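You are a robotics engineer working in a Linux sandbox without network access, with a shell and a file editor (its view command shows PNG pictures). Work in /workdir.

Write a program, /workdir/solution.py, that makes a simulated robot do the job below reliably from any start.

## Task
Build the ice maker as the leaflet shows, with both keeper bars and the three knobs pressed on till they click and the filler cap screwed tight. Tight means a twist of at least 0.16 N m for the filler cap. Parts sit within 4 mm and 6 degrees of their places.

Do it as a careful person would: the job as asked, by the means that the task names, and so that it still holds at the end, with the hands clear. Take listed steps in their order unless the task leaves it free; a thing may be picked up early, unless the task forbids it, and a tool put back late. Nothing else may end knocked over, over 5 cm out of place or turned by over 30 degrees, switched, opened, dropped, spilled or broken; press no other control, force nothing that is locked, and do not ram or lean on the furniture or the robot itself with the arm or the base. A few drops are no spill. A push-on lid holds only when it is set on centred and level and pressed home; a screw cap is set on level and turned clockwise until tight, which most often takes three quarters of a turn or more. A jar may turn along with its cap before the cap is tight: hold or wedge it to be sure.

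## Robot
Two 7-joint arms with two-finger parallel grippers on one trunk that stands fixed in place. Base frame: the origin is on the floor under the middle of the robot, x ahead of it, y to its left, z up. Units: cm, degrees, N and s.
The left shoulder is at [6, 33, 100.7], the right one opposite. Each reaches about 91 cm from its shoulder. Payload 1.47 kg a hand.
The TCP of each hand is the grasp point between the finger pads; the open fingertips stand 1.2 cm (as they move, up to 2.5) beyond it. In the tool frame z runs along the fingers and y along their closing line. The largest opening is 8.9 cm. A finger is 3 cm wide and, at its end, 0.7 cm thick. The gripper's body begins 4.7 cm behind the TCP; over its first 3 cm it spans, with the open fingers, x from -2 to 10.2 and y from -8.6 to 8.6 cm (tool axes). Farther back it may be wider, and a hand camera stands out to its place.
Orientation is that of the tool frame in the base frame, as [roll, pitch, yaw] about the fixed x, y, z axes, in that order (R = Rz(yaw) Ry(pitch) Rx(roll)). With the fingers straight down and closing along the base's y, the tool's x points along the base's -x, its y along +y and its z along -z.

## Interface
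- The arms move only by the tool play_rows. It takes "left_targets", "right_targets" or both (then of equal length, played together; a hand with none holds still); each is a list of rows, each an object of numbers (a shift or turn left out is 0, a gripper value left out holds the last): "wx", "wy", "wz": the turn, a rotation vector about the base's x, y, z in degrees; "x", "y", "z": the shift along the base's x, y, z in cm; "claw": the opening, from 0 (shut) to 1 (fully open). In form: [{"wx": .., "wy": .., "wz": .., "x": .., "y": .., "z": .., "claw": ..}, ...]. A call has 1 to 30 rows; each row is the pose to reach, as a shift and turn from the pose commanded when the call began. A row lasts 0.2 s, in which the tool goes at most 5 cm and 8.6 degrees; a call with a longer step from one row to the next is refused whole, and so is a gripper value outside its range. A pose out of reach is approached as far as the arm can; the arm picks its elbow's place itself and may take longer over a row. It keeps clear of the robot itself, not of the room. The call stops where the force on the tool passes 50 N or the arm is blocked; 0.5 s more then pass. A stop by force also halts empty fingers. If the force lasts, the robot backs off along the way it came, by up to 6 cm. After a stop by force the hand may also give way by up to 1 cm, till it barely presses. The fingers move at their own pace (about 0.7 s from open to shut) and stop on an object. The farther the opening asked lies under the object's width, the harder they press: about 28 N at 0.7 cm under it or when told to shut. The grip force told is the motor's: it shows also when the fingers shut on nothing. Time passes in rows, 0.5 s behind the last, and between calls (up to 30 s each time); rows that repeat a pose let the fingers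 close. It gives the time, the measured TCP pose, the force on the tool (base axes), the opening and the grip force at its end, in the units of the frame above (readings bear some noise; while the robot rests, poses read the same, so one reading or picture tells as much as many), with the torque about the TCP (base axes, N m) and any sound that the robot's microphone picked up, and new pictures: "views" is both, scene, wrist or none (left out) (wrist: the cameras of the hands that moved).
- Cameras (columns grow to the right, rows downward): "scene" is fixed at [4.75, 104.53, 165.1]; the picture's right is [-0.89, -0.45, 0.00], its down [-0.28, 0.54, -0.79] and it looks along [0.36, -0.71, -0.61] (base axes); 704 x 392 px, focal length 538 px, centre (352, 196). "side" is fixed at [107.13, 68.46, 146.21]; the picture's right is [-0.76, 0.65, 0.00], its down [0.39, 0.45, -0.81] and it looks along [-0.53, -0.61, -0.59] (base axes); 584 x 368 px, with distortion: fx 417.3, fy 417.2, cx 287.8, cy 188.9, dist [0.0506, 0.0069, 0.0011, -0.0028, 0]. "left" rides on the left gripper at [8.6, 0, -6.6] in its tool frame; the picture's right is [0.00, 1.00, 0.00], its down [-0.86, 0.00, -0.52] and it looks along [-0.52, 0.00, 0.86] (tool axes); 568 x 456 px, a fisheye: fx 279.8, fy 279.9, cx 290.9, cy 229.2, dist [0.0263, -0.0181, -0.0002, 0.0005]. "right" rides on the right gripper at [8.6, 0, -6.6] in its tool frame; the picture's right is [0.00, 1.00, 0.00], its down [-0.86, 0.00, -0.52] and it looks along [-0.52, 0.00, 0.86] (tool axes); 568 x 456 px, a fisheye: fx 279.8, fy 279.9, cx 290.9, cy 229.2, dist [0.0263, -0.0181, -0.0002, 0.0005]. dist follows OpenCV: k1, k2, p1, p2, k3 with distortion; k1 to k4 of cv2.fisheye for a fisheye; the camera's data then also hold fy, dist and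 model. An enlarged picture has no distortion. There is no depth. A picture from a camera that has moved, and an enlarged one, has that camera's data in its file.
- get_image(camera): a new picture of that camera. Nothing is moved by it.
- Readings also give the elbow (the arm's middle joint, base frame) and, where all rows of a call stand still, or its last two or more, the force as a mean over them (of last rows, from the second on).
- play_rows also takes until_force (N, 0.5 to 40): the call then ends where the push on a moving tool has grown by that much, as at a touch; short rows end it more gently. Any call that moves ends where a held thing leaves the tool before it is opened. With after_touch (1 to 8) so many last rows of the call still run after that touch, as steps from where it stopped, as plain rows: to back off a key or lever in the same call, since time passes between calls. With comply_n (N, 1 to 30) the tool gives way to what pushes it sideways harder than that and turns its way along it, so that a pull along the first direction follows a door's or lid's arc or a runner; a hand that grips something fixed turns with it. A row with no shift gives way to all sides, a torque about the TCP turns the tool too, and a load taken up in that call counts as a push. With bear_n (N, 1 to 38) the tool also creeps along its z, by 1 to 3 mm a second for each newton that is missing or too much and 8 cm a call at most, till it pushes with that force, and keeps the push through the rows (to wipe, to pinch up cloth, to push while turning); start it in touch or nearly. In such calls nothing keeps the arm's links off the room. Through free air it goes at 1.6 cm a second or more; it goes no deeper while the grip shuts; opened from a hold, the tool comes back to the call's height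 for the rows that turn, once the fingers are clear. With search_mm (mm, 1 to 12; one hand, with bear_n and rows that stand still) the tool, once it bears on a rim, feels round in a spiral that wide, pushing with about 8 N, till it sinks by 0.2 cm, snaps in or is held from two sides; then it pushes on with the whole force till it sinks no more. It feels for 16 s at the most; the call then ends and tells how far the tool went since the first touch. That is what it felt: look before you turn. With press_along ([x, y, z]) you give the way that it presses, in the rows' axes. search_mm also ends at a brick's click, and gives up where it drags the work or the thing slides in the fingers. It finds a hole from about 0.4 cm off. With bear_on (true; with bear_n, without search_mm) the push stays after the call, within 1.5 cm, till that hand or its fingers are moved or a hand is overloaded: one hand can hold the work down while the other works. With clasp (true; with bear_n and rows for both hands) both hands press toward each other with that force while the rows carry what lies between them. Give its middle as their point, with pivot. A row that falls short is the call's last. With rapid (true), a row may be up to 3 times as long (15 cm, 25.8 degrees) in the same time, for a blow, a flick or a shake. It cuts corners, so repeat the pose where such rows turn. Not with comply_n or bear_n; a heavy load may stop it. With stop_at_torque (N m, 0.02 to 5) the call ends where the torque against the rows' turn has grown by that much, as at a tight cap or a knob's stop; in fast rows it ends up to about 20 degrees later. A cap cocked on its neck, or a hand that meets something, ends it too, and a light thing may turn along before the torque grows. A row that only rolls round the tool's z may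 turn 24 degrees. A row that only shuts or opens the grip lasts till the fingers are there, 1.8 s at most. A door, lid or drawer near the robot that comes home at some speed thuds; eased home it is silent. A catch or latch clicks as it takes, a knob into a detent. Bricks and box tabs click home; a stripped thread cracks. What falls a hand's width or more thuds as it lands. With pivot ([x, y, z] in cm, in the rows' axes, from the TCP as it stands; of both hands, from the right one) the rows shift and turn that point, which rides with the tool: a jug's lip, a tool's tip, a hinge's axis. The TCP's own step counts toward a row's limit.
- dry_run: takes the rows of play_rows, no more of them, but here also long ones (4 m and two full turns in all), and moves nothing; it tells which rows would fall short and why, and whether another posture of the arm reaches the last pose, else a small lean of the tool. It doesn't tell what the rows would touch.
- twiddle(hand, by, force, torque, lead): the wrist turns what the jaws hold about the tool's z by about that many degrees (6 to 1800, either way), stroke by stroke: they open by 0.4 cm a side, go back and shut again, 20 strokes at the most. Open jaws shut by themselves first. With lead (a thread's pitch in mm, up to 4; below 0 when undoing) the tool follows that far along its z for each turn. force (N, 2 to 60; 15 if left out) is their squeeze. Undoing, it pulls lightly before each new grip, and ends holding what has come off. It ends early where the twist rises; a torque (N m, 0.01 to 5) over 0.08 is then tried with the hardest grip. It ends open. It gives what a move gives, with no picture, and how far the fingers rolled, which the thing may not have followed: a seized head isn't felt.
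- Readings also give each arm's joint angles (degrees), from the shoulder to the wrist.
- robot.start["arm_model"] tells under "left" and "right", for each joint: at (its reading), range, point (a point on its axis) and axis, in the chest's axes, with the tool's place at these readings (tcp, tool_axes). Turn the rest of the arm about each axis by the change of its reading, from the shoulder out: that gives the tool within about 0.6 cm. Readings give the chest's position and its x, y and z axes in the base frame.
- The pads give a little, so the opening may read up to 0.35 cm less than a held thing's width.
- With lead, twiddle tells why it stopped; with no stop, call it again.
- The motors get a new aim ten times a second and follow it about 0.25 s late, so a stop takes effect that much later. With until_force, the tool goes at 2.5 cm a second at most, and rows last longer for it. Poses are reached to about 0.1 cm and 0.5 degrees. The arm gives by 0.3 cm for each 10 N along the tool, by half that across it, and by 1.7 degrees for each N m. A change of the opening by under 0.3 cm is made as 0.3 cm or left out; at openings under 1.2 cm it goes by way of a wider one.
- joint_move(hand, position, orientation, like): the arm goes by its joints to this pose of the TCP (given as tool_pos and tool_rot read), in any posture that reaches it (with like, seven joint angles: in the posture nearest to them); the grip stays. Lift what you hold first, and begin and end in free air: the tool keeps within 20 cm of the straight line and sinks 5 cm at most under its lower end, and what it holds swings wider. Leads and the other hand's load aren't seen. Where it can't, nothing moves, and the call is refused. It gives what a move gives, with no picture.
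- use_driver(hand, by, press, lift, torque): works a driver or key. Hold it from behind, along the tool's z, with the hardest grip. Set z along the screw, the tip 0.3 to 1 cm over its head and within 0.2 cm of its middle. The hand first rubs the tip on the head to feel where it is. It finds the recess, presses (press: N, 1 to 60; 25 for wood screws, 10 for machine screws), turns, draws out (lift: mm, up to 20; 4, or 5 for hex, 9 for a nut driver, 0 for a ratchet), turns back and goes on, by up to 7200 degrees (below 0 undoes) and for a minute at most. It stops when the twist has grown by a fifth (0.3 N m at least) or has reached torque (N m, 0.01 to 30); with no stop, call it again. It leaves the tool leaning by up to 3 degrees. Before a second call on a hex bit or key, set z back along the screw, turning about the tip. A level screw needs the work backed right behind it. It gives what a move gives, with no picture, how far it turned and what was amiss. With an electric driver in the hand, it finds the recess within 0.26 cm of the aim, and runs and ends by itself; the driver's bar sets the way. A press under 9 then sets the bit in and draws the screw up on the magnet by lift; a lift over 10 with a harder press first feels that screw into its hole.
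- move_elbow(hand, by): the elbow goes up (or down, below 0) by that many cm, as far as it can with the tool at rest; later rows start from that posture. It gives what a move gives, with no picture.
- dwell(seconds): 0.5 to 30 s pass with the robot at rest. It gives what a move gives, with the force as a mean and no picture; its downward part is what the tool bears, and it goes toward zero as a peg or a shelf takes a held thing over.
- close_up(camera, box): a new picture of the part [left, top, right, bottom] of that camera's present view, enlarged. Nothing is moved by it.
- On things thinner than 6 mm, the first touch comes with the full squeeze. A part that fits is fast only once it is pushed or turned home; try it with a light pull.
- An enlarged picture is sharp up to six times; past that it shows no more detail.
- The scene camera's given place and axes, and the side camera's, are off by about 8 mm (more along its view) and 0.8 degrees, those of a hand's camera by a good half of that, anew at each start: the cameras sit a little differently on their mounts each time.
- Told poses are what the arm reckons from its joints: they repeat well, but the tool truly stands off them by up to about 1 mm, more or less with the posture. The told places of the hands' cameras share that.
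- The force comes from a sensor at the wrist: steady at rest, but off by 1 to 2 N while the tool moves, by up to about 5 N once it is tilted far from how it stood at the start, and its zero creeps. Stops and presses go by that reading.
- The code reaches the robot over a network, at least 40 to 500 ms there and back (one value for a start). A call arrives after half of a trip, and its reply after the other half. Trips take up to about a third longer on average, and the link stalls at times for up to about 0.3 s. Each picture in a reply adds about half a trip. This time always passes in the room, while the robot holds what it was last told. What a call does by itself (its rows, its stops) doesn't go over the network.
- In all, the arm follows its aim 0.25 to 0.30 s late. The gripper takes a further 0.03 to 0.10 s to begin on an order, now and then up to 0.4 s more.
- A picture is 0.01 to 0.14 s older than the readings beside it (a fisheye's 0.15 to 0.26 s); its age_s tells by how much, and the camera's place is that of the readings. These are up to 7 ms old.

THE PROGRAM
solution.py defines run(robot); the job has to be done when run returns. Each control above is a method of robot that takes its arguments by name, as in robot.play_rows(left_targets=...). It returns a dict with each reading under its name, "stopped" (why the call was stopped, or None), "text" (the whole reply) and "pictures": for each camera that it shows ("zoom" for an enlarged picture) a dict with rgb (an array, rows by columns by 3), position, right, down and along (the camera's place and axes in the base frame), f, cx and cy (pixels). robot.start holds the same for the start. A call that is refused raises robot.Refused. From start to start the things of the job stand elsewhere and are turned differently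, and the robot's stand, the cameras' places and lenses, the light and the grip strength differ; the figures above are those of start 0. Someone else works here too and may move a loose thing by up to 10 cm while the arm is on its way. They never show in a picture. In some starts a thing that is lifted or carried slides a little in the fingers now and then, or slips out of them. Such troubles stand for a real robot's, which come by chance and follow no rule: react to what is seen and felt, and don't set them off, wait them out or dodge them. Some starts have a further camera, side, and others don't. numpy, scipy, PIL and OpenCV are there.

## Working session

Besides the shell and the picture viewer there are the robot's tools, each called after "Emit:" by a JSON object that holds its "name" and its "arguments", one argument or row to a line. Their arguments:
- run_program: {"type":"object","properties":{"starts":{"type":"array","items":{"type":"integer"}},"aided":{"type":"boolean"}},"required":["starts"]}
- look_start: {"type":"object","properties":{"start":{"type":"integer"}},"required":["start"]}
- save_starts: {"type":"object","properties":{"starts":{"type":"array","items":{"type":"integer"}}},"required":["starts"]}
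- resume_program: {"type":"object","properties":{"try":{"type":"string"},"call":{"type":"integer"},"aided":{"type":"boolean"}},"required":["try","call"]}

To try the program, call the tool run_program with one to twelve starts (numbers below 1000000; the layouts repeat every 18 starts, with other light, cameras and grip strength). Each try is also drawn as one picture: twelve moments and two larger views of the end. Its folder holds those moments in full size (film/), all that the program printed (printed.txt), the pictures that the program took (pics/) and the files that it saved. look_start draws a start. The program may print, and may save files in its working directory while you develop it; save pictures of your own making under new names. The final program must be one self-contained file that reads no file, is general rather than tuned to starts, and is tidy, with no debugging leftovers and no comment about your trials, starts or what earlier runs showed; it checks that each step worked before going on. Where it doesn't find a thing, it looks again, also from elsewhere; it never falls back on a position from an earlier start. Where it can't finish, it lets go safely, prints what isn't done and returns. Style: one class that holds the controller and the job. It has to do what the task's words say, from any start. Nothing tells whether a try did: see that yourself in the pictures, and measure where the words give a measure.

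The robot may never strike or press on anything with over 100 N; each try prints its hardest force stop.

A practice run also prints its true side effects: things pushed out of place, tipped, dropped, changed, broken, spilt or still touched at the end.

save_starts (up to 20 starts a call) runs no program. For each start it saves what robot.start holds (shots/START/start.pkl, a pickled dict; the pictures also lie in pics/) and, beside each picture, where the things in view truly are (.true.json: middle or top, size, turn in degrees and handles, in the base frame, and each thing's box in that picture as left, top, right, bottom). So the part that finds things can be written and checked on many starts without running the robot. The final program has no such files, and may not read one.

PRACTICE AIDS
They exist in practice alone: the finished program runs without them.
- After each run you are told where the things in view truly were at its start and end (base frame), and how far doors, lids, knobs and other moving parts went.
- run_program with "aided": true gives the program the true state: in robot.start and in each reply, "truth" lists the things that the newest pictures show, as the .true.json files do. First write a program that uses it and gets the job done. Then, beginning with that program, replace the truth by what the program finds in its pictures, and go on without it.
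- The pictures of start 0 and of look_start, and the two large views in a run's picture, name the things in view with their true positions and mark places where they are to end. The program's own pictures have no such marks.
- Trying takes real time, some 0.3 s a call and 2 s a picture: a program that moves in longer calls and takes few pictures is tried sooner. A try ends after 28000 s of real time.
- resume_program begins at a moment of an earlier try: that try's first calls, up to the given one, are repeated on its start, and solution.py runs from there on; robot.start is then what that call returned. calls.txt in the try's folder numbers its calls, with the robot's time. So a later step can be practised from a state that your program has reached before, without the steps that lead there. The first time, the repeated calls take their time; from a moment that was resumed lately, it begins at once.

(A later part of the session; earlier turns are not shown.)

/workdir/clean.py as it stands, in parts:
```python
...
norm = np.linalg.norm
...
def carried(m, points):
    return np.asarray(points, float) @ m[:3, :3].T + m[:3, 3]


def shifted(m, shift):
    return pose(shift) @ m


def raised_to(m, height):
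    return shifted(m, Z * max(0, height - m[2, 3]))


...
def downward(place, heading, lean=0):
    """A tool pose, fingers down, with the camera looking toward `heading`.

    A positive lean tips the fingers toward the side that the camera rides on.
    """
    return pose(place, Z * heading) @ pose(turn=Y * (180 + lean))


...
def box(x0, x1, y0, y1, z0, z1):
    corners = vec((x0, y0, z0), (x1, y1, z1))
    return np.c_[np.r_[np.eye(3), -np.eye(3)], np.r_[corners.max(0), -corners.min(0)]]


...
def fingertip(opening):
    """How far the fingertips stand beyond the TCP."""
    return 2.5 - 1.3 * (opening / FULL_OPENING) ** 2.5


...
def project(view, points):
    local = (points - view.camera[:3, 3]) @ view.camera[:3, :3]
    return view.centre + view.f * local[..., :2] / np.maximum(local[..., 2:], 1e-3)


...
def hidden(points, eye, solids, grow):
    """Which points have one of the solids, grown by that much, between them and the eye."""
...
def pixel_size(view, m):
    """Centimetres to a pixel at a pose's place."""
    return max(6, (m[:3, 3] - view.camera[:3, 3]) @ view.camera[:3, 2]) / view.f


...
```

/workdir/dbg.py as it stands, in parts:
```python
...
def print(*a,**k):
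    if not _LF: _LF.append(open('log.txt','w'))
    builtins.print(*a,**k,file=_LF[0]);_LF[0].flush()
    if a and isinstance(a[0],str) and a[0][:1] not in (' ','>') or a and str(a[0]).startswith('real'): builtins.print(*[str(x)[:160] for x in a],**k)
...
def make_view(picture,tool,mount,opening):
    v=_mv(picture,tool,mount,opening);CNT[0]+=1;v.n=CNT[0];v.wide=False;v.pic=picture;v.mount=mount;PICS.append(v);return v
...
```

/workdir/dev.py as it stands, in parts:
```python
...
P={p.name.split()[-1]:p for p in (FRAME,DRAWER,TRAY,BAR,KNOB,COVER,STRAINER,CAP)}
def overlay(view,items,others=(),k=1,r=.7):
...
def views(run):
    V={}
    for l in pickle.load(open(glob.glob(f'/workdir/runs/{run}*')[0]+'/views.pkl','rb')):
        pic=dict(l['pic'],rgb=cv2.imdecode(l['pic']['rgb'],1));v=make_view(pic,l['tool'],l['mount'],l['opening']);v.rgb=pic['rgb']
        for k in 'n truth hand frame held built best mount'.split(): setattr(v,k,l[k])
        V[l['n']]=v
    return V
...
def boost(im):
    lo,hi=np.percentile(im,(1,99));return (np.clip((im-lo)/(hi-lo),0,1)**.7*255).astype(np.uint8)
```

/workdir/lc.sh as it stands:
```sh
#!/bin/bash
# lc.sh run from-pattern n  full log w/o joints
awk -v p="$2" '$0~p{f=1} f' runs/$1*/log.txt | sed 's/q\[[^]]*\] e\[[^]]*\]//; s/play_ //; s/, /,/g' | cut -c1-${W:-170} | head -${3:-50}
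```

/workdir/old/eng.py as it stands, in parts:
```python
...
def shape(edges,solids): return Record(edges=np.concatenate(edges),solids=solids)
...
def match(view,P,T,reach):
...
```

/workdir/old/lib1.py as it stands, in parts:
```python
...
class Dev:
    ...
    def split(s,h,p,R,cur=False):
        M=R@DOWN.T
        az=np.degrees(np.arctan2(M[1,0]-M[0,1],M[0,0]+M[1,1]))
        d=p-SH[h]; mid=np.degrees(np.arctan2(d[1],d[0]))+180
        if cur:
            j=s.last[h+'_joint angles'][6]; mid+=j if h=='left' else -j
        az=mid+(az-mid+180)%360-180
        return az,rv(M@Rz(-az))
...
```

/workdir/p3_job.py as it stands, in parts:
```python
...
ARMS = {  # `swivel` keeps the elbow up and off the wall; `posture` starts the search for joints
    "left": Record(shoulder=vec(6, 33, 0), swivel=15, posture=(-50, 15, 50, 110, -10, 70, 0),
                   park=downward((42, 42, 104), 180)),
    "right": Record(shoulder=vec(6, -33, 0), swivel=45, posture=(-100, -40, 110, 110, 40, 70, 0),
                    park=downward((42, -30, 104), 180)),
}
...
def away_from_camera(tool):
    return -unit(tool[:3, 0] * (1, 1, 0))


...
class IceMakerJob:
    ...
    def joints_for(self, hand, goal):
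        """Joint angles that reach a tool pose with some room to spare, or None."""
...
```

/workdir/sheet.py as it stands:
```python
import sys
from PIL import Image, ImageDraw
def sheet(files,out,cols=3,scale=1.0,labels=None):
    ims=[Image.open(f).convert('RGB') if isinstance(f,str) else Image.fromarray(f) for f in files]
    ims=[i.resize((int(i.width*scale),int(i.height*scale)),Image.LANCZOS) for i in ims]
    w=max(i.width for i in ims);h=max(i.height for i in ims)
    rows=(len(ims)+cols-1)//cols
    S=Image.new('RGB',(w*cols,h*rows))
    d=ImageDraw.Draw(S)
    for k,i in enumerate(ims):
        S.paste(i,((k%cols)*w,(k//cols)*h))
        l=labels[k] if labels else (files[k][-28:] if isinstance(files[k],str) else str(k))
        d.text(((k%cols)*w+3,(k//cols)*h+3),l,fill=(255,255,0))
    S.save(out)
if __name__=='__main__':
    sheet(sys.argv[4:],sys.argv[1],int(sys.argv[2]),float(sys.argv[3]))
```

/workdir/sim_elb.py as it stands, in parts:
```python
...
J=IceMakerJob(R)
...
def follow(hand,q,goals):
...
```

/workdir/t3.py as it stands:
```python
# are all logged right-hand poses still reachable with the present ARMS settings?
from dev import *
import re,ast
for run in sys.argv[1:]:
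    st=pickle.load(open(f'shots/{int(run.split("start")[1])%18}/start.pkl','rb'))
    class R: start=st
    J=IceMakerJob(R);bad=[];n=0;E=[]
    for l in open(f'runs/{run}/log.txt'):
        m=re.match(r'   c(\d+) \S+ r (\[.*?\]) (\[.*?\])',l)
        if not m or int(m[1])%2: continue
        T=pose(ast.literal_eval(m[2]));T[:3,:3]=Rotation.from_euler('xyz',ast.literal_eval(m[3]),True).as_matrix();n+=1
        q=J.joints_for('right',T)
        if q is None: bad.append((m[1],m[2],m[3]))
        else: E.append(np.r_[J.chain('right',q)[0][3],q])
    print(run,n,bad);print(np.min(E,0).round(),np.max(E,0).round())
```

```bash
cd /workdir && W=200 ./lc.sh 019_start30 "bring strainer" 75
```

```text
> bring strainer [0.0,0.0,12.7,0]
> examine strainer [36.5,-33.0,74.8,0] [43.4,6.4,93.7,0]
   c327 joint r [33.44,-33.24,97.96] [180.0,-0.3,4.9] F[0.0,-0.4,0.8] T[0.03,0.02,0.04] w8.89  t588  
   c328 r [33.53,-33.26,86.09] [-180.0,0.4,5.0] F[0.0,-0.6,0.8] T[0.07,0.01,0.03] w2.96  t589  
    truth#45 [('strainer',[36.5,-33.0,76.3],-90.0,0),('cap',[36.5,-39.4,76.3],-90.0,0)]
    fit#45 strainer at [36.49,-33.06,74.8] [-0.0,-0.0,-30.0] moved [0.02,-0.06,0.02] [-0.0,-0.0,-0.0] a0.97 n90 t1.00 k0.88 s1.25
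   c330 r [36.45,-33.04,84.15] [180.0,0.3,4.9] F[-0.3,-0.4,0.9] T[0.04,-0.03,0.04] w2.96  t591  
   c331 r [36.52,-33.05,79.09] [180.0,-0.4,4.9] F[-0.2,-0.8,1.4] T[0.02,0.0,0.04] w2.96  t594 {'until_force': 5} 
   c332 r [36.53,-33.06,79.12] [180.0,-0.4,5.2] F[-0.3,-0.3,1.6] T[0.04,-0.05,0.04] w1.01  t595  
   c333 r [40.1,4.18,97.94] [179.9,-0.3,34.9] F[-0.7,-0.3,0.7] T[0.01,-0.09,0.03] w1.01  t600  
> aim [0.0,0.0,12.7,0]
   c334 r [40.1,4.15,97.94] [179.9,-0.3,34.8] F[-0.5,-0.3,0.9] T[0.02,-0.07,0.03] w1.01  t602 {'until_force': 6} 
    truth#46 [('cover',[43.4,6.4,86.2],-179.0,0),('strainer',[40.1,4.2,95.1],-61.0,0)]
    fit#46 strainer at [40.14,4.17,93.58] [1.4,-2.5,-0.4] moved [0.08,0.05,-0.04] [1.6,-2.5,0.0] a0.79 n24 t0.50 kNone s0.66
    fit#46 strainer at [40.07,4.11,93.41] [2.2,-3.4,-0.4] moved [0.01,-0.01,-0.21] [2.3,-3.4,0.0] a0.82 n22 t0.51 k1.0 s0.80
    fit#46 strainer at [40.07,4.11,93.4] [2.2,-3.5,-0.4] moved [0.01,-0.02,-0.22] [2.4,-3.5,0.0] a0.82 n22 t0.53 k1.0 s0.82
  HELD [-0.07,0.01,4.53] [-170.4,-54.1,5.6]
    fit#46 asm at [43.47,6.34,73.94] [-0.1,0.0,0.7] moved [0.11,-0.09,-0.05] [-0.1,0.0,0.9] a0.94 n208 t1.00 kNone s1.19
   c336 r [40.48,4.15,98.22] [-179.6,3.5,36.2] F[0.1,-0.7,0.4] T[0.09,0.01,0.01] w1.01  t603 {'until_force': 6} 
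    truth#47 [('cover',[43.4,6.4,86.2],-179.0,0),('strainer',[40.3,4.1,95.4],-60.0,3)]
    fit#47 strainer at [40.2,3.96,93.7] [0.5,-0.2,1.0] moved [0.01,-0.01,-0.01] [0.1,-0.2,0.0] a0.86 n21 t0.74 kNone s0.80
    fit#47 strainer at [40.19,3.95,93.68] [0.6,-0.3,1.0] moved [0.0,-0.02,-0.02] [0.2,-0.3,0.0] a0.81 n21 t0.78 kNone s0.78
    fit#47 strainer at [40.69,4.33,94.18] [7.9,-10.5,0.9] moved [0.51,0.36,0.48] [7.5,-10.5,-0.1] a0.85 n26 t1.00 k0.67 s0.97
  HELD [0.53,0.01,4.01] [-165.3,-52.5,24.2]
    fit#47 asm at [43.42,6.34,73.96] [-0.1,0.1,0.7] moved [-0.05,0.01,-0.03] [-0.1,0.1,0.0] a0.92 n208 t1.00 kNone s1.17
   c338 r [40.76,4.38,97.59] [-179.8,16.6,35.7] F[-0.5,-0.3,0.8] T[0.05,-0.1,0.04] w1.01  t605 {'until_force': 6} 
    truth#48 [('cover',[43.4,6.4,86.2],-179.0,0),('strainer',[40.0,3.9,94.9],-60.0,16)]
    fit#48 strainer at [40.25,4.03,93.6] [0.1,-0.0,0.4] moved [0.01,0.02,0.01] [0.1,-0.1,-0.0] a0.73 n26 t0.93 k0.5 s0.86
    fit#48 strainer at [40.18,3.98,93.52] [0.2,-0.3,0.4] moved [-0.05,-0.03,-0.07] [0.2,-0.3,0.0] a0.73 n26 t0.98 k0.5 s0.87
    fit#48 strainer at [39.64,3.58,93.24] [-7.2,10.1,0.5] moved [-0.6,-0.43,-0.35] [-7.3,10.1,0.0] a0.86 n22 t0.50 k1.0 s0.83
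  HELD [0.54,0.0,4.0] [-165.3,-52.5,24.3]
    fit#48 asm at [43.45,6.33,73.93] [-0.1,0.1,0.7] moved [0.02,-0.02,-0.06] [-0.1,0.1,-0.1] a0.92 n238 t1.00 kNone s1.16
   c340 r [43.97,6.66,92.88] [-180.0,16.7,36.2] F[-0.9,-0.3,0.7] T[0.06,-0.14,0.05] w1.01  t607  
   c341 r [43.95,6.66,92.89] [180.0,16.7,35.7] F[-0.5,-0.3,0.5] T[0.05,-0.07,0.04] w1.01  t608  
   c342 r [43.95,6.66,92.89] [180.0,16.7,35.7] F[-0.3,-0.4,0.6] T[0.05,-0.06,0.03] w1.01  t609  
   c343 r [44.0,6.77,92.01] [-180.0,16.8,35.7] F[-0.5,-0.4,0.5] T[0.07,-0.09,0.04] w1.01  t611 {'until_force': 4} ["stopped in row 6 (right hand): the force on the tool changed by as much as was asked
  LOWER rest 1.36 rel [0.04,0.07,14.04]
   c344 r [43.87,6.92,91.33] [179.8,16.0,34.6] F[0.4,-3.1,10.7] T[-0.02,-0.24,0.05] w1.01  t628 {'bear_n': 8,'search_mm': 3} ['the right tool went since the first touch: [-0.22,0.09,-0.38]']
strainer: it rests too high
> recover 
   c345 r [40.52,4.52,97.09] [-179.4,17.0,37.1] F[-0.2,0.0,0.4] T[0.01,-0.05,0.03] w1.01  t631  
> bring strainer [0.0,0.0,12.7,0]
> aim [0.0,0.0,12.7,0]
   c346 r [40.67,4.29,97.72] [-179.7,16.3,36.0] F[-0.2,-0.1,0.6] T[0.03,-0.05,0.03] w1.01  t632 {'until_force': 6} 
    truth#49 [('cover',[42.3,6.2,86.2],180.0,0),('strainer',[40.0,3.9,95.0],-61.0,15)]
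    fit#49 strainer at [40.22,3.94,93.72] [0.6,-0.8,0.7] moved [0.05,-0.01,-0.0] [0.2,-0.5,0.0] a0.84 n25 t1.00 kNone s0.89
    fit#49 strainer at [40.41,4.11,93.96] [-0.1,0.2,0.7] moved [0.24,0.15,0.23] [-0.5,0.4,0.0] a0.83 n29 t1.00 k0.67 s0.97
    fit#49 strainer at [39.58,3.53,93.36] [-6.5,9.6,0.7] moved [-0.59,-0.43,-0.36] [-6.9,9.8,0.0] a0.87 n23 t1.00 k1.0 s1.00
  HELD [0.75,0.01,3.7] [-165.7,-52.6,23.6]
    fit#49 asm at [42.29,6.07,73.98] [-0.1,0.1,-0.3] moved [-1.15,-0.26,-0.01] [-0.1,0.1,-1.0] a0.95 n242 t1.00 kNone s1.17
   c348 r [39.28,3.96,97.41] [-179.7,16.4,35.2] F[-0.4,-0.2,1.2] T[0.05,-0.09,0.03] w1.01  t634 {'until_force': 6} 
    truth#50 [('cover',[42.3,6.2,86.2],180.0,0),('strainer',[38.6,3.5,94.7],-62.0,15)]
    fit#50 strainer at [39.01,3.78,93.65] [-0.3,0.1,-0.0] moved [0.0,0.0,0.0] [-0.1,-0.2,0.0] a0.86 n28 t0.85 kNone s0.89
    fit#50 strainer at [38.51,3.42,93.08] [1.4,-2.2,-0.1] moved [-0.5,-0.36,-0.57] [1.6,-2.4,-0.0] a0.88 n25 t1.00 k0.83 s0.94
    fit#50 strainer at [38.22,3.21,93.06] [-6.5,9.2,-0.0] moved [-0.8,-0.57,-0.58] [-6.3,8.9,0.0] a0.78 n23 t0.88 k1.0 s0.89
  HELD [0.32,0.02,4.42] [-164.3,-52.2,27.7]
    fit#50 asm at [42.25,6.06,73.95] [-0.1,0.1,-0.2] moved [-0.04,-0.02,-0.04] [-0.1,0.1,0.1] a0.92 n238 t1.00 kNone s1.17
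   c350 r [39.97,4.42,97.96] [-179.5,18.9,34.8] F[-0.3,-0.6,0.9] T[0.09,-0.08,0.01] w1.01  t636 {'until_force': 6} 
    truth#51 [('cover',[42.3,6.2,86.2],180.0,0),('strainer',[39.1,3.9,95.3],-62.0,18)]
    fit#51 strainer at [39.0,3.76,93.65] [0.0,0.2,-0.5] moved [-0.04,-0.03,-0.02] [-0.1,0.2,0.0] a0.87 n23 t1.00 kNone s0.90
    fit#51 strainer at [39.01,3.77,93.59] [2.0,-2.8,-0.6] moved [-0.02,-0.02,-0.08] [1.9,-2.8,-0.0] a0.85 n26 t1.00 k1.0 s1.00
    fit#51 strainer at [38.8,3.63,93.68] [-7.3,10.8,-0.5] moved [-0.23,-0.16,0.01] [-7.4,10.9,0.1] a0.79 n24 t0.69 k1.0 s0.85
  HELD [0.32,0.03,4.51] [-162.6,-51.7,32.4]
    fit#51 asm at [42.3,6.09,73.94] [-0.1,0.1,-0.4] moved [0.05,0.04,-0.04] [-0.1,0.1,-0.1] a0.94 n242 t1.00 kNone s1.19
   c352 r [40.11,4.68,97.89] [-179.7,22.4,34.8] F[0.0,-0.5,0.8] T[0.09,-0.04,0.01] w1.01  t637 {'until_force': 6} 
    truth#52 [('cover',[42.3,6.2,86.2],180.0,0),('strainer',[39.2,4.1,95.4],-62.0,22)]
    fit#52 strainer at [38.85,3.82,93.59] [-1.5,2.0,-0.5] moved [-0.09,-0.05,-0.01] [-1.4,2.0,-0.0] a0.80 n25 t1.00 k0.67 s0.90
    fit#52 strainer at [38.65,3.66,93.42] [-1.4,1.8,-0.5] moved [-0.3,-0.2,-0.18] [-1.3,1.9,0.0] a0.76 n25 t1.00 k0.67 s0.90
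    fit#52 strainer at [38.86,3.77,93.72] [-9.0,12.5,-0.3] moved [-0.08,-0.1,0.12] [-8.8,12.6,0.1] a0.68 n25 t1.00 kNone s0.77
  HELD [0.23,0.02,4.56] [-163.9,-52.1,28.9]
    fit#52 asm at [42.31,6.08,73.95] [-0.1,0.0,-0.3] moved [0.01,-0.01,-0.04] [-0.1,0.0,0.1] a0.95 n240 t1.00 kNone s1.20
   c354 r [43.52,6.81,93.26] [-179.7,19.9,35.3] F[-0.2,-0.4,1.0] T[0.09,-0.06,0.02] w1.01  t639  
   c355 r [43.32,6.85,93.24] [-179.7,20.0,34.8] F[0.0,0.0,0.8] T[0.01,-0.03,0.03] w1.01  t640  
   c356 r [43.42,6.77,93.22] [-179.5,19.5,35.3] F[-0.1,0.2,0.6] T[-0.03,-0.04,0.04] w1.01  t642  
   c357 r [43.43,6.83,91.38] [-179.7,20.0,34.8] F[-0.1,-0.5,1.7] T[0.12,-0.07,0.01] w1.01  t644 {'until_force': 4} ["stopped in row 10 (right hand): the force on the tool changed by as much as was ask
```

```bash
cd /workdir && python sheet.py /tmp/a.png 2 0.9 runs/019_start30/f046.jpg runs/019_start30/f047.jpg $(grep -A12 "bring strainer" runs/019_start27/log.txt | grep -o "fit#[0-9]*" | sort -u | tail -1 | sed 's/fit#/runs\/019_start27\/f0/; s/$/.jpg/') runs/019_start30/f045.jpg; grep -n -B8 -A12 "not where it was" runs/019_start28/log.txt | sed 's/q\[[^]]*\] e\[[^]]*\]//; s/play_ //; s/, /,/g' | cut -c1-190; grep -E "^   c[0-9]+ \S+ r .* e\[-3[0-9]" runs/019_start30/log.txt | sed 's/ F\[.*w[0-9.]* / /; s/, /,/g' | cut -c1-120 | sed -n '1,6p'
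```

```text
18-  spot#3 cover [([74.7,37.4,74.0],91,1.32)]
19-  edge 44.0 wood -0.1587901 frame [66.86,12.26,74.0] 94.91199032268824
20-> lift_frame_to [64.0,9.0,74.0,-90]
21-> examine frame [66.9,12.3,74.0,95] [64.0,9.0,74.0,-90]
22-   c12 joint l [60.29,14.73,97.95] [-180.0,0.1,-85.1] F[0.0,0.0,-0.1] T[0.0,-0.01,0.0] w8.88  t30  
23-   c13 l [60.35,14.74,89.77] [-179.8,0.1,-85.0] F[0.0,0.0,-0.3] T[0.01,-0.01,0.01] w4.52  t32  
24-    truth#4 [('frame',[71.4,9.5,80.0],-83.0,0)]
25-    REJECTED    fit#4 frame at [68.02,12.17,73.83] [0.2,0.1,96.4] moved [1.16,-0.09,-0.17] [0.1,0.2,1.5] a0.27 n707 t0.50 kNone s0.39
26:moving the frame: it is not where it was
27-> recover 
28-   c15 l [60.35,14.72,89.77] [-179.8,0.0,-85.1] F[0.1,0.0,-0.2] T[0.01,0.0,0.01] w6.01  t33  
29-> find_frame 
30-   c16 l [60.37,14.7,98.02] [-179.9,-0.2,-85.1] F[0.0,-0.1,-0.1] T[0.03,-0.02,0.0] w6.01  t34  
31-   c17 joint l [61.03,12.26,98.01] [179.9,-20.2,-0.1] F[0.3,-0.1,1.2] T[0.02,0.09,0.01] w6.01  t37  
32-   c18 l [61.02,12.25,96.79] [-179.9,-19.7,0.2] F[0.2,-0.2,1.0] T[0.03,0.07,0.02] w8.88  t38  
33-    truth#5 []
34-> examine frame [71.2,9.3,74.0,97] [64.0,9.0,74.0,-90]
35-   c20 l [61.02,12.29,98.09] [-179.9,-19.7,0.1] F[0.3,-0.2,1.1] T[0.03,0.08,0.01] w8.88  t40  
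36-   c21 joint l [64.67,11.64,98.04] [180.0,-0.2,-83.3] F[0.0,-0.1,0.0] T[0.03,-0.01,0.0] w8.88  t43  
37-   c22 l [64.63,11.62,89.61] [-179.9,0.3,-83.8] F[-0.3,0.0,-0.1] T[0.0,-0.04,0.01] w4.49  t44  
38-    truth#6 [('frame',[71.4,9.5,80.0],-83.0,0)]
   c219 play_ r [49.71,-6.66,89.55] [179.9,-0.4,90.1] q[-28,25,65,113,-27,58,-40] e[-35,126] t409  
   c220 play_ r [49.63,-6.58,83.79] [180.0,-0.3,90.1] q[-22,30,58,116,-33,51,-35] e[-35,124] t412 {'until_force': 6} 
   c225 play_ r [49.8,-5.11,83.83] [-179.9,0.8,90.1] q[-18,32,56,113,-34,53,-34] e[-34,124] t421  
   c226 play_ r [49.8,-5.12,83.84] [-179.9,0.8,90.1] q[-18,32,56,113,-34,53,-34] e[-34,124] t422  
   c227 play_ r [49.73,-5.2,83.93] [-179.9,0.8,90.1] q[-18,31,57,113,-34,53,-34] e[-34,124] t423  
   c228 play_ r [49.91,-2.77,83.89] [-179.9,0.8,90.1] lies on the row's line,as far along as "]
```

View /tmp/a.png

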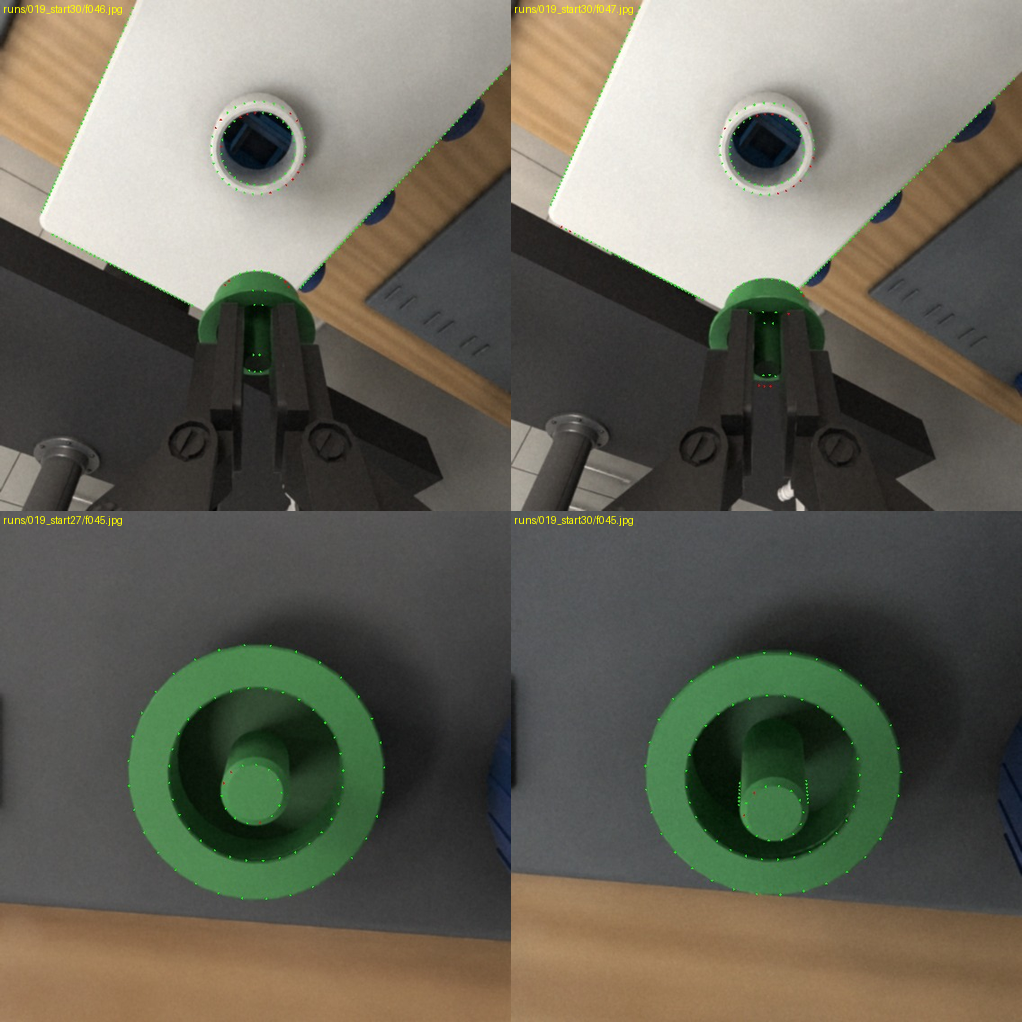

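```bash
cd /workdir && grep -E "^   c(20[5-9]|21[0-9]|24[5-9]|25[0-9]) \S+ r " runs/019_start30/log.txt | sed 's/ F\[.*w[0-9.]* / /; s/, /,/g' | cut -c1-100; cat > t4.py <<'EOF'
# held-part fits against truth
from dev import *
import glob
runs=[r.split('/')[-1] for r in sorted(glob.glob('runs/01[789]*')+glob.glob('runs/02*'))]
D=[]
for run in runs:
    for n,v in views(run).items():
        if v.held and v.truth:
            D.append((run,n,v))
import collections
print(collections.Counter(v.held[0] for _,_,v in D))
pickle.dump([(r,n,v.held,v.truth,v.tool,v.mount,v.opening,v.f,v.centre,cv2.imencode('.png',v.rgb)[1]) for r,n,v in D],open('held.pkl','wb'))
EOF
python t4.py
```

```text
   c205 play_ r [43.08,-0.19,86.96] [179.9,-0.1,0.1] q[-67,-61,89,114,63,79,0] e[-7,114] t383  
   c206 play_ r [43.1,-0.17,86.95] [-180.0,-0.1,0.1] q[-67,-61,89,114,63,79,0] e[-7,114] t385  
   c207 play_ r [43.12,-0.17,86.94] [-179.9,-0.1,0.1] q[-68,-61,89,114,63,79,0] e[-7,114] t386  
   c208 play_ r [43.16,-0.18,86.93] [-179.9,-0.2,0.1] q[-68,-61,89,114,63,78,0] e[-7,114] t388  
   c209 play_ r [43.11,-0.2,86.85] [-179.9,-0.2,0.1] q[-68,-61,89,114,63,78,0] e[-7,114] t389  ['hea
   c210 play_ r [43.06,-0.24,86.86] [179.9,0.0,0.1] q[-67,-61,89,114,63,78,0] e[-7,114] t391  
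   c211 play_ r [42.96,-0.16,87.92] [179.9,-0.1,0.1] q[-67,-60,88,114,62,79,0] e[-7,115] t393  
   c212 play_ r [42.98,-0.19,97.96] [179.9,-0.1,0.1] q[-67,-56,78,105,54,90,3] e[-9,117] t394  
   c213 joint r [32.86,-16.17,97.98] [-179.9,-0.3,-2.3] q[-24,-46,44,141,31,77,4] e[-21,123] t396  
   c214 play_ r [32.84,-16.02,84.7] [180.0,0.3,-2.0] q[-27,-34,61,154,40,51,3] e[-22,126] t398  
   c216 play_ r [35.91,-16.25,82.75] [179.9,0.3,-0.6] q[-39,-26,70,151,36,44,2] e[-22,127] t400  
   c217 play_ r [35.79,-16.23,77.7] [-180.0,-0.2,-0.5] q[-57,-15,92,153,33,29,5] e[-23,128] t403 {'u
   c218 play_ r [35.79,-16.23,77.7] [-180.0,-0.2,-0.5] q[-57,-15,92,153,33,29,5] e[-23,128] t404  
   c219 play_ r [49.71,-6.66,89.55] [179.9,-0.4,90.1] q[-28,25,65,113,-27,58,-40] e[-35,126] t409  
   c245 play_ r [32.87,-21.86,84.72] [-179.9,0.2,-0.7] q[-31,-40,57,159,42,54,-9] e[-20,124] t451  
   c247 play_ r [35.86,-21.81,82.78] [-179.9,0.1,-0.2] q[-41,-31,66,155,41,46,-10] e[-20,126] t453  
   c248 play_ r [35.8,-21.89,77.73] [179.9,-0.1,-0.3] q[-54,-20,82,157,41,31,-8] e[-22,128] t456 {'u
   c249 play_ r [35.8,-21.89,77.73] [179.8,-0.2,-0.3] q[-54,-20,82,157,41,31,-8] e[-22,128] t457  
   c250 play_ r [43.45,-6.58,89.53] [179.9,-0.3,90.1] q[-36,9,73,126,-11,51,-46] e[-32,129] t462  
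   c251 play_ r [43.36,-6.66,83.79] [179.6,-0.1,90.0] q[-26,18,62,129,-23,44,-37] e[-33,127] t465 {'
   c255 play_ r [43.41,-5.07,83.84] [179.8,-0.9,90.5] q[-23,20,61,127,-24,44,-36] e[-33,127] t470  
   c256 play_ r [43.36,-5.16,83.81] [179.8,-0.9,90.0] q[-23,19,61,127,-24,44,-35] e[-33,127] t472  
   c257 play_ r [43.44,-5.07,83.82] [179.8,-0.9,90.0] q[-23,20,61,127,-24,44,-35] e[-33,127] t473  
   c258 play_ r [43.36,-2.84,83.81] [-179.9,-0.2,90.0] lies on the row's line,as far along as "]
   c259 play_ r [43.37,-2.85,83.8] [-179.9,-0.2,90.0] q[-17,23,58,123,-26,47,-32] e[-32,126] t477  
Counter({'knob': 35, 'tray': 30, 'keeper bar': 20, 'strainer': 17, 'drawer': 10, 'cover': 7, 'filler cap': 5})
```

```bash
cd /workdir && cat > sim2.py <<'EOF'
from sim_elb import *
g=downward((35.8,-16.2,77.7),179.5)
print(follow('right',[-24,-46,44,141,31,77,4],[downward((32.8,-16,84.7),178),shifted(g,5*Z),g,shifted(g,12*Z),downward((49.7,-6.7,89.5),270)])[1:])
print(follow('right',[-57,-15,92,153,33,29,5],[shifted(g,12*Z),downward((49.7,-6.7,89.5),270)]))
print(follow('right',[-57,-15,92,153,33,29,5],[shifted(g,8*Z),downward((49.7,-6.7,89.5),270)]))
for sw in (45,55,65):
    ARMS['right'].swivel=sw;worst=[];fail=0;n=0;low=[]
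    for x in (30,36,42,50,58,66):
        for y in (-40,-30,-20,-10,-3):
            for h in (90,180,270):
                g=downward((x,y,77.5),h);hov=shifted(g,7*Z+3*away_from_camera(g));n+=1
                q=J.joints_for('right',raised_to(hov,98))
                if q is None: fail+=1;continue
                o=follow('right',q,[hov,shifted(g,5*Z),g,shifted(g,13*Z),downward((max(48,min(x,56)),-5,90),270),downward((max(48,min(x,56)),-5,84),270)])
                worst.append((min(e[1] for _,e in o),x,y,h));low.append((min(e[2] for _,e in o),max(e[1] for _,e in o),max(abs(q[1]) for q,_ in o)))
    print(sw,'fail',fail,'of',n,sorted(worst)[:6],'low z',min(l[0] for l in low),'max y',max(l[1] for l in low),'max q2',max(l[2] for l in low))
EOF
python sim2.py | sed 's/np.float64//g; s/array//g; s/  */ /g'
```

```text
[[-175.0, 175.0], [-116.0, 118.0], [-175.0, 175.0], [-3.0, 181.0], [-175.0, 175.0], [-95.0, 178.0], [-175.0, 175.0]]
[(([-38., -26., 70., 152., 36., 44., 3.]), ([ 0., -22., 128.])), (([-58., -16., 92., 154., 33., 30., 6.]), ([ 6., -23., 129.])), (([-30., -35., 57., 147., 34., 59., 3.]), ([ -4., -22., 126.])), (([-28., 26., 66., 113., -28., 59., -39.]), ([ 21., -36., 126.]))]
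[(([-30., -35., 57., 147., 34., 59., 2.]), ([ -4., -22., 126.])), (([-28., 26., 66., 113., -28., 59., -39.]), ([ 21., -36., 126.]))]
[(([-33., -30., 63., 150., 35., 51., 3.]), ([ -2., -22., 127.])), (([-30., 28., 68., 113., -30., 60., -38.]), ([ 22., -36., 126.]))]
45 fail 0 of 90 [((-38.0), 30, -3, 90), ((-36.0), 36, -40, 90), ((-36.0), 36, -20, 180), ((-35.0), 36, -20, 90), ((-34.0), 30, -30, 180), ((-34.0), 30, -10, 90)] low z 106.0 max y -4.0 max q2 81.0
55 fail 0 of 90 [((-37.0), 30, -10, 90), ((-34.0), 30, -30, 90), ((-34.0), 30, -20, 90), ((-22.0), 30, -20, 180), ((-21.0), 30, -10, 180), ((-21.0), 30, -3, 90)] low z 108.0 max y -6.0 max q2 70.0
65 fail 0 of 90 [((-21.0), 30, -20, 90), ((-20.0), 30, -30, 90), ((-20.0), 30, -10, 90), ((-20.0), 30, -3, 90), ((-20.0), 66, -40, 270), ((-19.0), 36, -20, 90)] low z 106.0 max y -4.0 max q2 76.0
```

```bash
cd /workdir && sed -i 's/for sw in (45,55,65)/for sw in (58,62)/' sim2.py && python sim2.py | sed 's/np.float64//g; s/array//g; s/  */ /g' | tail -2; sed -i 's/swivel=45, posture=(-100, -40, 110, 110, 40, 70, 0)/swivel=62, posture=(-90, -55, 95, 110, 55, 75, 0)/' p3_job.py; python t3.py 019_start30 019_start28 018_start15
cat > t5.py <<'EOF'
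from dev import *
import collections
D=pickle.load(open('held.pkl','rb'))
def load(d):
    r,n,held,truth,tool,mount,opening,f,c,png=d
    rgb=cv2.imdecode(png,1);v=make_view(dict(rgb=rgb,f=f,cx=c[0],cy=c[1]),tool,mount,opening);v.rgb=rgb;return v
if __name__=='__main__':
    ims=[]
    for name in ('strainer','filler cap','knob','cover'):
        L=[d for d in D if d[2][0]==name]
        for d in (L[0],L[-1]):
            v=load(d);sh=P[name.split()[-1]].shape;m=v.tool@d[2][1]
            im=overlay(v,[(sh,m)],k=2,r=1.5);c=project(v,carried(m,sh.marks.mean(0)))*2
            w=int(2*3.2/pixel_size(v,m)) if name!='cover' else min(im.shape[:2])//2
            x,y=int(c[0]),int(c[1]);im=np.pad(im,((w,w),(w,w),(0,0)))[y:y+2*w,x:x+2*w]
            ims.append(cv2.resize(im,(380,380)))
    cv2.imwrite('/tmp/a.png',np.vstack([np.hstack(ims[0::2]),np.hstack(ims[1::2])]))
EOF
python t5.py
```

```text
58 fail 0 of 90 [((-35.0), 30, -30, 90), ((-35.0), 30, -20, 90), ((-21.0), 30, -10, 90), ((-21.0), 30, -3, 90), ((-21.0), 36, -20, 90), ((-21.0), 66, -40, 270)] low z 108.0 max y -5.0 max q2 72.0
62 fail 0 of 90 [((-36.0), 30, -20, 90), ((-21.0), 30, -30, 90), ((-21.0), 30, -10, 90), ((-20.0), 30, -3, 90), ((-20.0), 36, -20, 90), ((-20.0), 36, -10, 90)] low z 107.0 max y -5.0 max q2 74.0
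019_start30 124 []
[ -10.  -15.  112.  -92.  -64.  -88.   68.   39.   51. -132.] [ 25.  -6. 121.  97.  65. 101. 158.  94. 115. 101.]
019_start28 104 []
[   3.  -20.  107.  -92.  -61.  -96.   36.   41.   53. -125.] [ 32.  -6. 121.  97.  74.  96. 141. 100. 100. 109.]
018_start15 117 []
[ -10.  -15.  111.  -83.  -63.  -95.   63.   41.   54. -122.] [ 22.  -6. 120.  99.  66. 101. 157.  98.  98. 109.]
```

View /tmp/a.png

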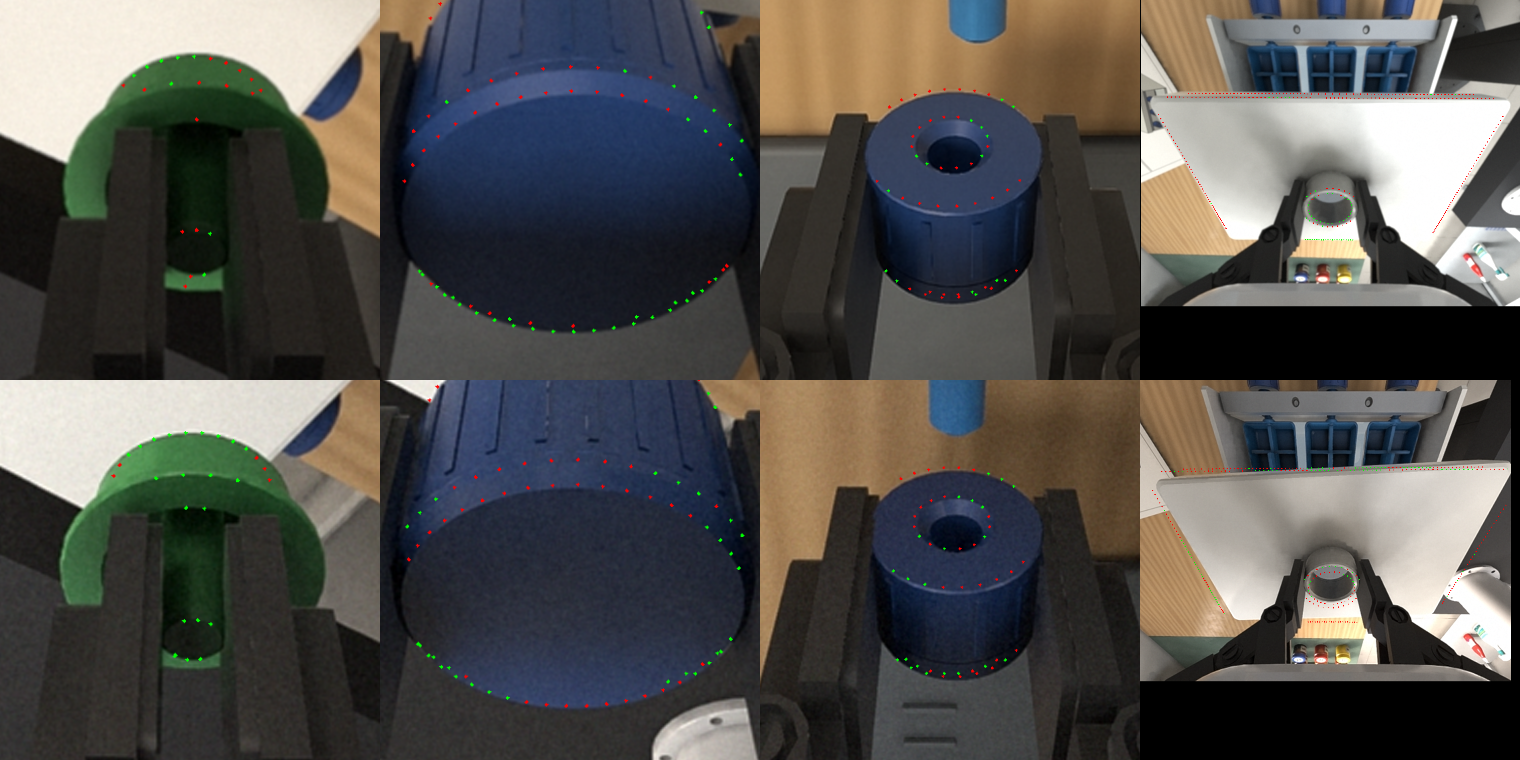

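```bash
cd /workdir && grep -A22 "bring cover" runs/019_start30/log.txt | sed 's/q\[[^]]*\] e\[[^]]*\]//; s/play_ //; s/, /,/g' | cut -c1-200; cat > t6.py <<'EOF'
from t5 import *
def hs(opening):
    half, tip = opening / 2, fingertip(opening)
    solids = [box(-2, 2.6, -4.5, 4.5, -9, -4.7)]
    for s in (-1, 1):
        solids += [box(-1.5, 1.5, s * half, s * (half + 0.8), -3, tip),
                   box(-1.5, 1.5, s * half, s * (half + 1.35), -3, tip-1.7),
                   box(-1.8, 1.8, s * half, s * (half + 2.8), -5, tip - 4)]
    return solids
ims=[]
for name in ('tray','strainer','knob','filler cap'):
    d=[d for d in D if d[2][0]==name][-1];v=load(d)
    h,w=v.rgb.shape[:2];u,vv=np.meshgrid(np.arange(w),np.arange(h))
    rays=np.c_[(u.ravel()-v.centre[0])/v.f,(vv.ravel()-v.centre[1])/v.f,np.ones(u.size)]*40
    pts=carried(v.mount,rays)
    im=boost(v.rgb.astype(float))[...,::-1].copy()
    for fn,g,col in ((hand_solids,.25,(0,0,255)),(hs,.1,(0,255,255))):
        m=hidden(pts,v.mount[:3,3],fn(v.opening),g).reshape(h,w).astype(np.uint8)
        cv2.drawContours(im,cv2.findContours(m,cv2.RETR_LIST,cv2.CHAIN_APPROX_NONE)[0],-1,col,1)
    im=np.pad(im,((0,max(0,w-h)),(0,max(0,h-w)),(0,0)));ims.append(cv2.resize(im,(640,640))[240:])
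cv2.imwrite('/tmp/a.png',np.vstack([np.hstack(ims[:2]),np.hstack(ims[2:])]))
EOF
python t6.py
```

```text
> bring cover [0.0,0.0,10.2,0]
> examine cover [58.9,29.0,74.8,175] [43.5,6.4,91.2,0]
   c305 l [37.63,19.57,98.05] [-179.9,20.2,90.0] F[0.1,0.6,1.0] T[-0.02,0.03,0.01] w3.98  t549  
   c306 joint l [58.67,25.92,97.99] [180.0,0.0,85.2] F[-0.2,0.5,0.3] T[-0.07,-0.02,0.01] w3.98  t552  
   c307 l [58.6,26.03,86.26] [180.0,0.0,85.3] F[-0.1,0.5,0.7] T[-0.05,-0.01,0.01] w6.44  t553  
    truth#42 [('cover',[58.6,29.7,76.8],-5.0,0)]
    fit#42 cover at [58.57,29.72,74.78] [-0.0,0.0,174.9] moved [-0.32,0.73,0.0] [-0.0,-0.1,-0.3] a0.99 n305 t1.00 k1.0 s1.36
   c309 l [58.58,29.79,84.24] [180.0,-0.1,84.8] F[0.1,0.3,0.7] T[-0.03,0.02,0.01] w6.44  t555  
   c310 l [58.58,29.64,79.32] [-179.8,0.3,84.9] F[-0.2,0.3,0.8] T[-0.03,-0.02,0.01] w6.44  t558 {'until_force': 5} 
   c311 l [58.57,29.63,79.34] [-179.8,0.3,84.9] F[-0.2,0.3,0.5] T[-0.06,-0.2,-0.04] w4.21  t560  
   c312 l [48.87,18.77,95.75] [180.0,0.2,-26.9] F[-0.1,0.3,-0.8] T[-0.03,0.0,0.01] w4.21  t566  
   c313 l [43.51,12.42,95.73] [-179.6,0.2,-89.8] F[-0.2,0.4,-0.8] T[-0.04,-0.03,0.01] w4.21  t570  
> aim [0.0,0.0,10.2,0]
   c314 l [43.51,12.43,95.73] [-179.7,0.2,-89.8] F[-0.1,0.5,-0.6] T[-0.06,-0.01,0.01] w4.21  t571 {'until_force': 6} 
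    truth#43 [('cover',[43.6,12.3,92.7],-177.0,0),('bar',[43.5,12.7,83.8],0.0,0)]
    fit#43 cover at [43.56,12.39,91.05] [0.3,-0.3,1.1] moved [0.03,0.05,-0.12] [0.4,-0.2,0.9] a0.40 n330 t1.00 k0.28 s0.66
    fit#43 cover at [43.51,12.36,90.67] [0.1,-0.3,1.8] moved [-0.01,0.03,-0.5] [0.2,-0.2,1.6] a0.72 n332 t1.00 k0.88 s0.98
    fit#43 cover at [43.52,12.36,90.67] [0.1,-0.3,1.8] moved [-0.01,0.02,-0.5] [0.2,-0.2,1.6] a0.71 n332 t1.00 k0.84 s0.99
  HELD [0.09,0.02,5.06] [125.4,-129.0,-0.1]
    fit#43 asm at [43.36,6.42,74.0] [-0.0,0.0,-0.2] moved [-0.14,0.03,0.02] [-0.0,0.0,-0.3] a0.93 n522 t1.00 kNone s1.22
   c316 l [43.34,6.55,91.45] [179.8,0.2,-92.2] F[-0.2,0.4,-0.6] T[-0.04,-0.02,0.01] w4.21  t573  
   c317 l [43.41,6.5,91.47] [-179.9,0.0,-91.9] F[-0.2,0.4,-0.8] T[-0.04,-0.02,0.01] w4.21  t574  
   c318 l [43.41,6.5,91.43] [-180.0,0.0,-91.9] F[0.0,0.4,-0.7] T[-0.04,0.0,0.01] w4.21  t575  Traceback (most recent call last):
  File "/workdir/t6.py", line 15, in <module>
    pts=carried(v.mount,rays)
                ^^^^^^^
AttributeError: 'types.SimpleNamespace' object has no attribute 'mount'
```

View /tmp/a.png

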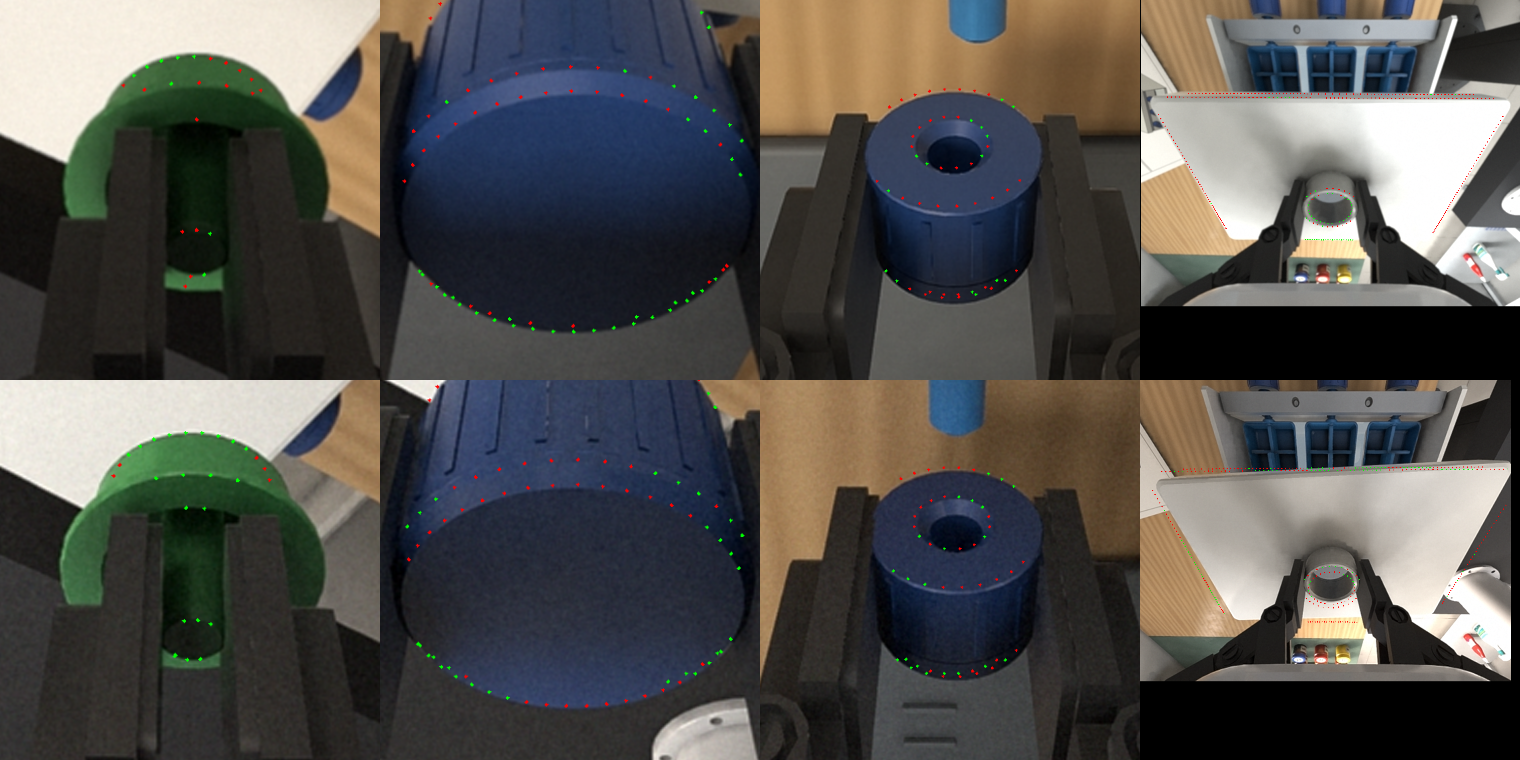

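```bash
cd /workdir && sed -i 's/v.rgb=rgb;return v/v.rgb=rgb;v.mount=mount;return v/' t5.py && python t6.py; for r in runs/01[789]*; do echo -n "${r#runs/}: "; grep -B1 "HELD" $r/log.txt | grep "fit#" | sed -E 's/.*fit#[0-9]+ (keeper |filler )?([a-z]+) at .* moved (\[[^]]*\]) (\[[^]]*\]).*/\2 \3 \4/' | python -c "
import sys,re,ast,numpy as np
o=[]
for l in sys.stdin:
    m=re.match(r'(\w+) (\[.*?\]) (\[.*?\])',l);d=np.array(ast.literal_eval(m[2]));a=np.array(ast.literal_eval(m[3]))
    if np.linalg.norm(d)>.25 or np.linalg.norm(a)>2.5: o.append(f'{m[1]} {d.tolist()} {a.tolist()}'.replace(', ',','))
print(o[:5])"; done
```

```text
017_start0: ['drawer [0.02,0.13,-0.51] [1.9,-0.3,0.0]', 'knob [-0.02,-0.91,-0.55] [-8.4,0.3,-0.0]', 'knob [-0.03,-1.32,-0.97] [-7.9,0.3,-0.0]', 'knob [-0.03,-0.75,-0.35] [-35.9,1.1,-0.2]', 'knob [0.01,-1.02,-0.88] [-7.6,0.3,-0.0]']
017_start11: []
017_start12: ['knob [0.02,-0.94,-0.8] [-3.8,-0.1,-0.0]', 'knob [-0.01,-0.86,-0.67] [-4.0,-0.1,0.0]']
017_start7: []
018_start11: ['drawer [0.02,-0.0,0.25] [-0.1,-0.3,0.0]']
018_start15: ['strainer [0.01,-0.04,-0.24] [2.3,-3.6,-0.0]']
018_start4: []
018_start9: []
019_start22: ['tray [-0.07,0.07,-0.73] [1.1,0.4,0.0]', 'tray [-0.05,0.01,-0.33] [0.8,0.3,-0.1]', 'bar [-0.04,0.05,-0.25] [-0.9,0.3,-0.1]', 'strainer [0.03,0.03,-0.2] [2.6,-3.7,-0.0]']
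019_start27: ['tray [-0.08,0.1,-0.5] [1.5,0.6,-0.3]', 'strainer [0.01,-0.03,-0.47] [2.9,-3.8,0.0]']
019_start28: ['strainer [0.23,0.16,0.06] [2.6,-3.6,0.0]']
019_start30: ['drawer [-0.03,-0.39,0.08] [-0.8,-0.9,-0.3]', 'cover [-0.01,0.02,-0.5] [0.2,-0.2,1.6]', 'strainer [0.01,-0.02,-0.22] [2.4,-3.5,0.0]', 'strainer [0.51,0.36,0.48] [7.5,-10.5,-0.1]', 'strainer [-0.6,-0.43,-0.35] [-7.3,10.1,0.0]']
```

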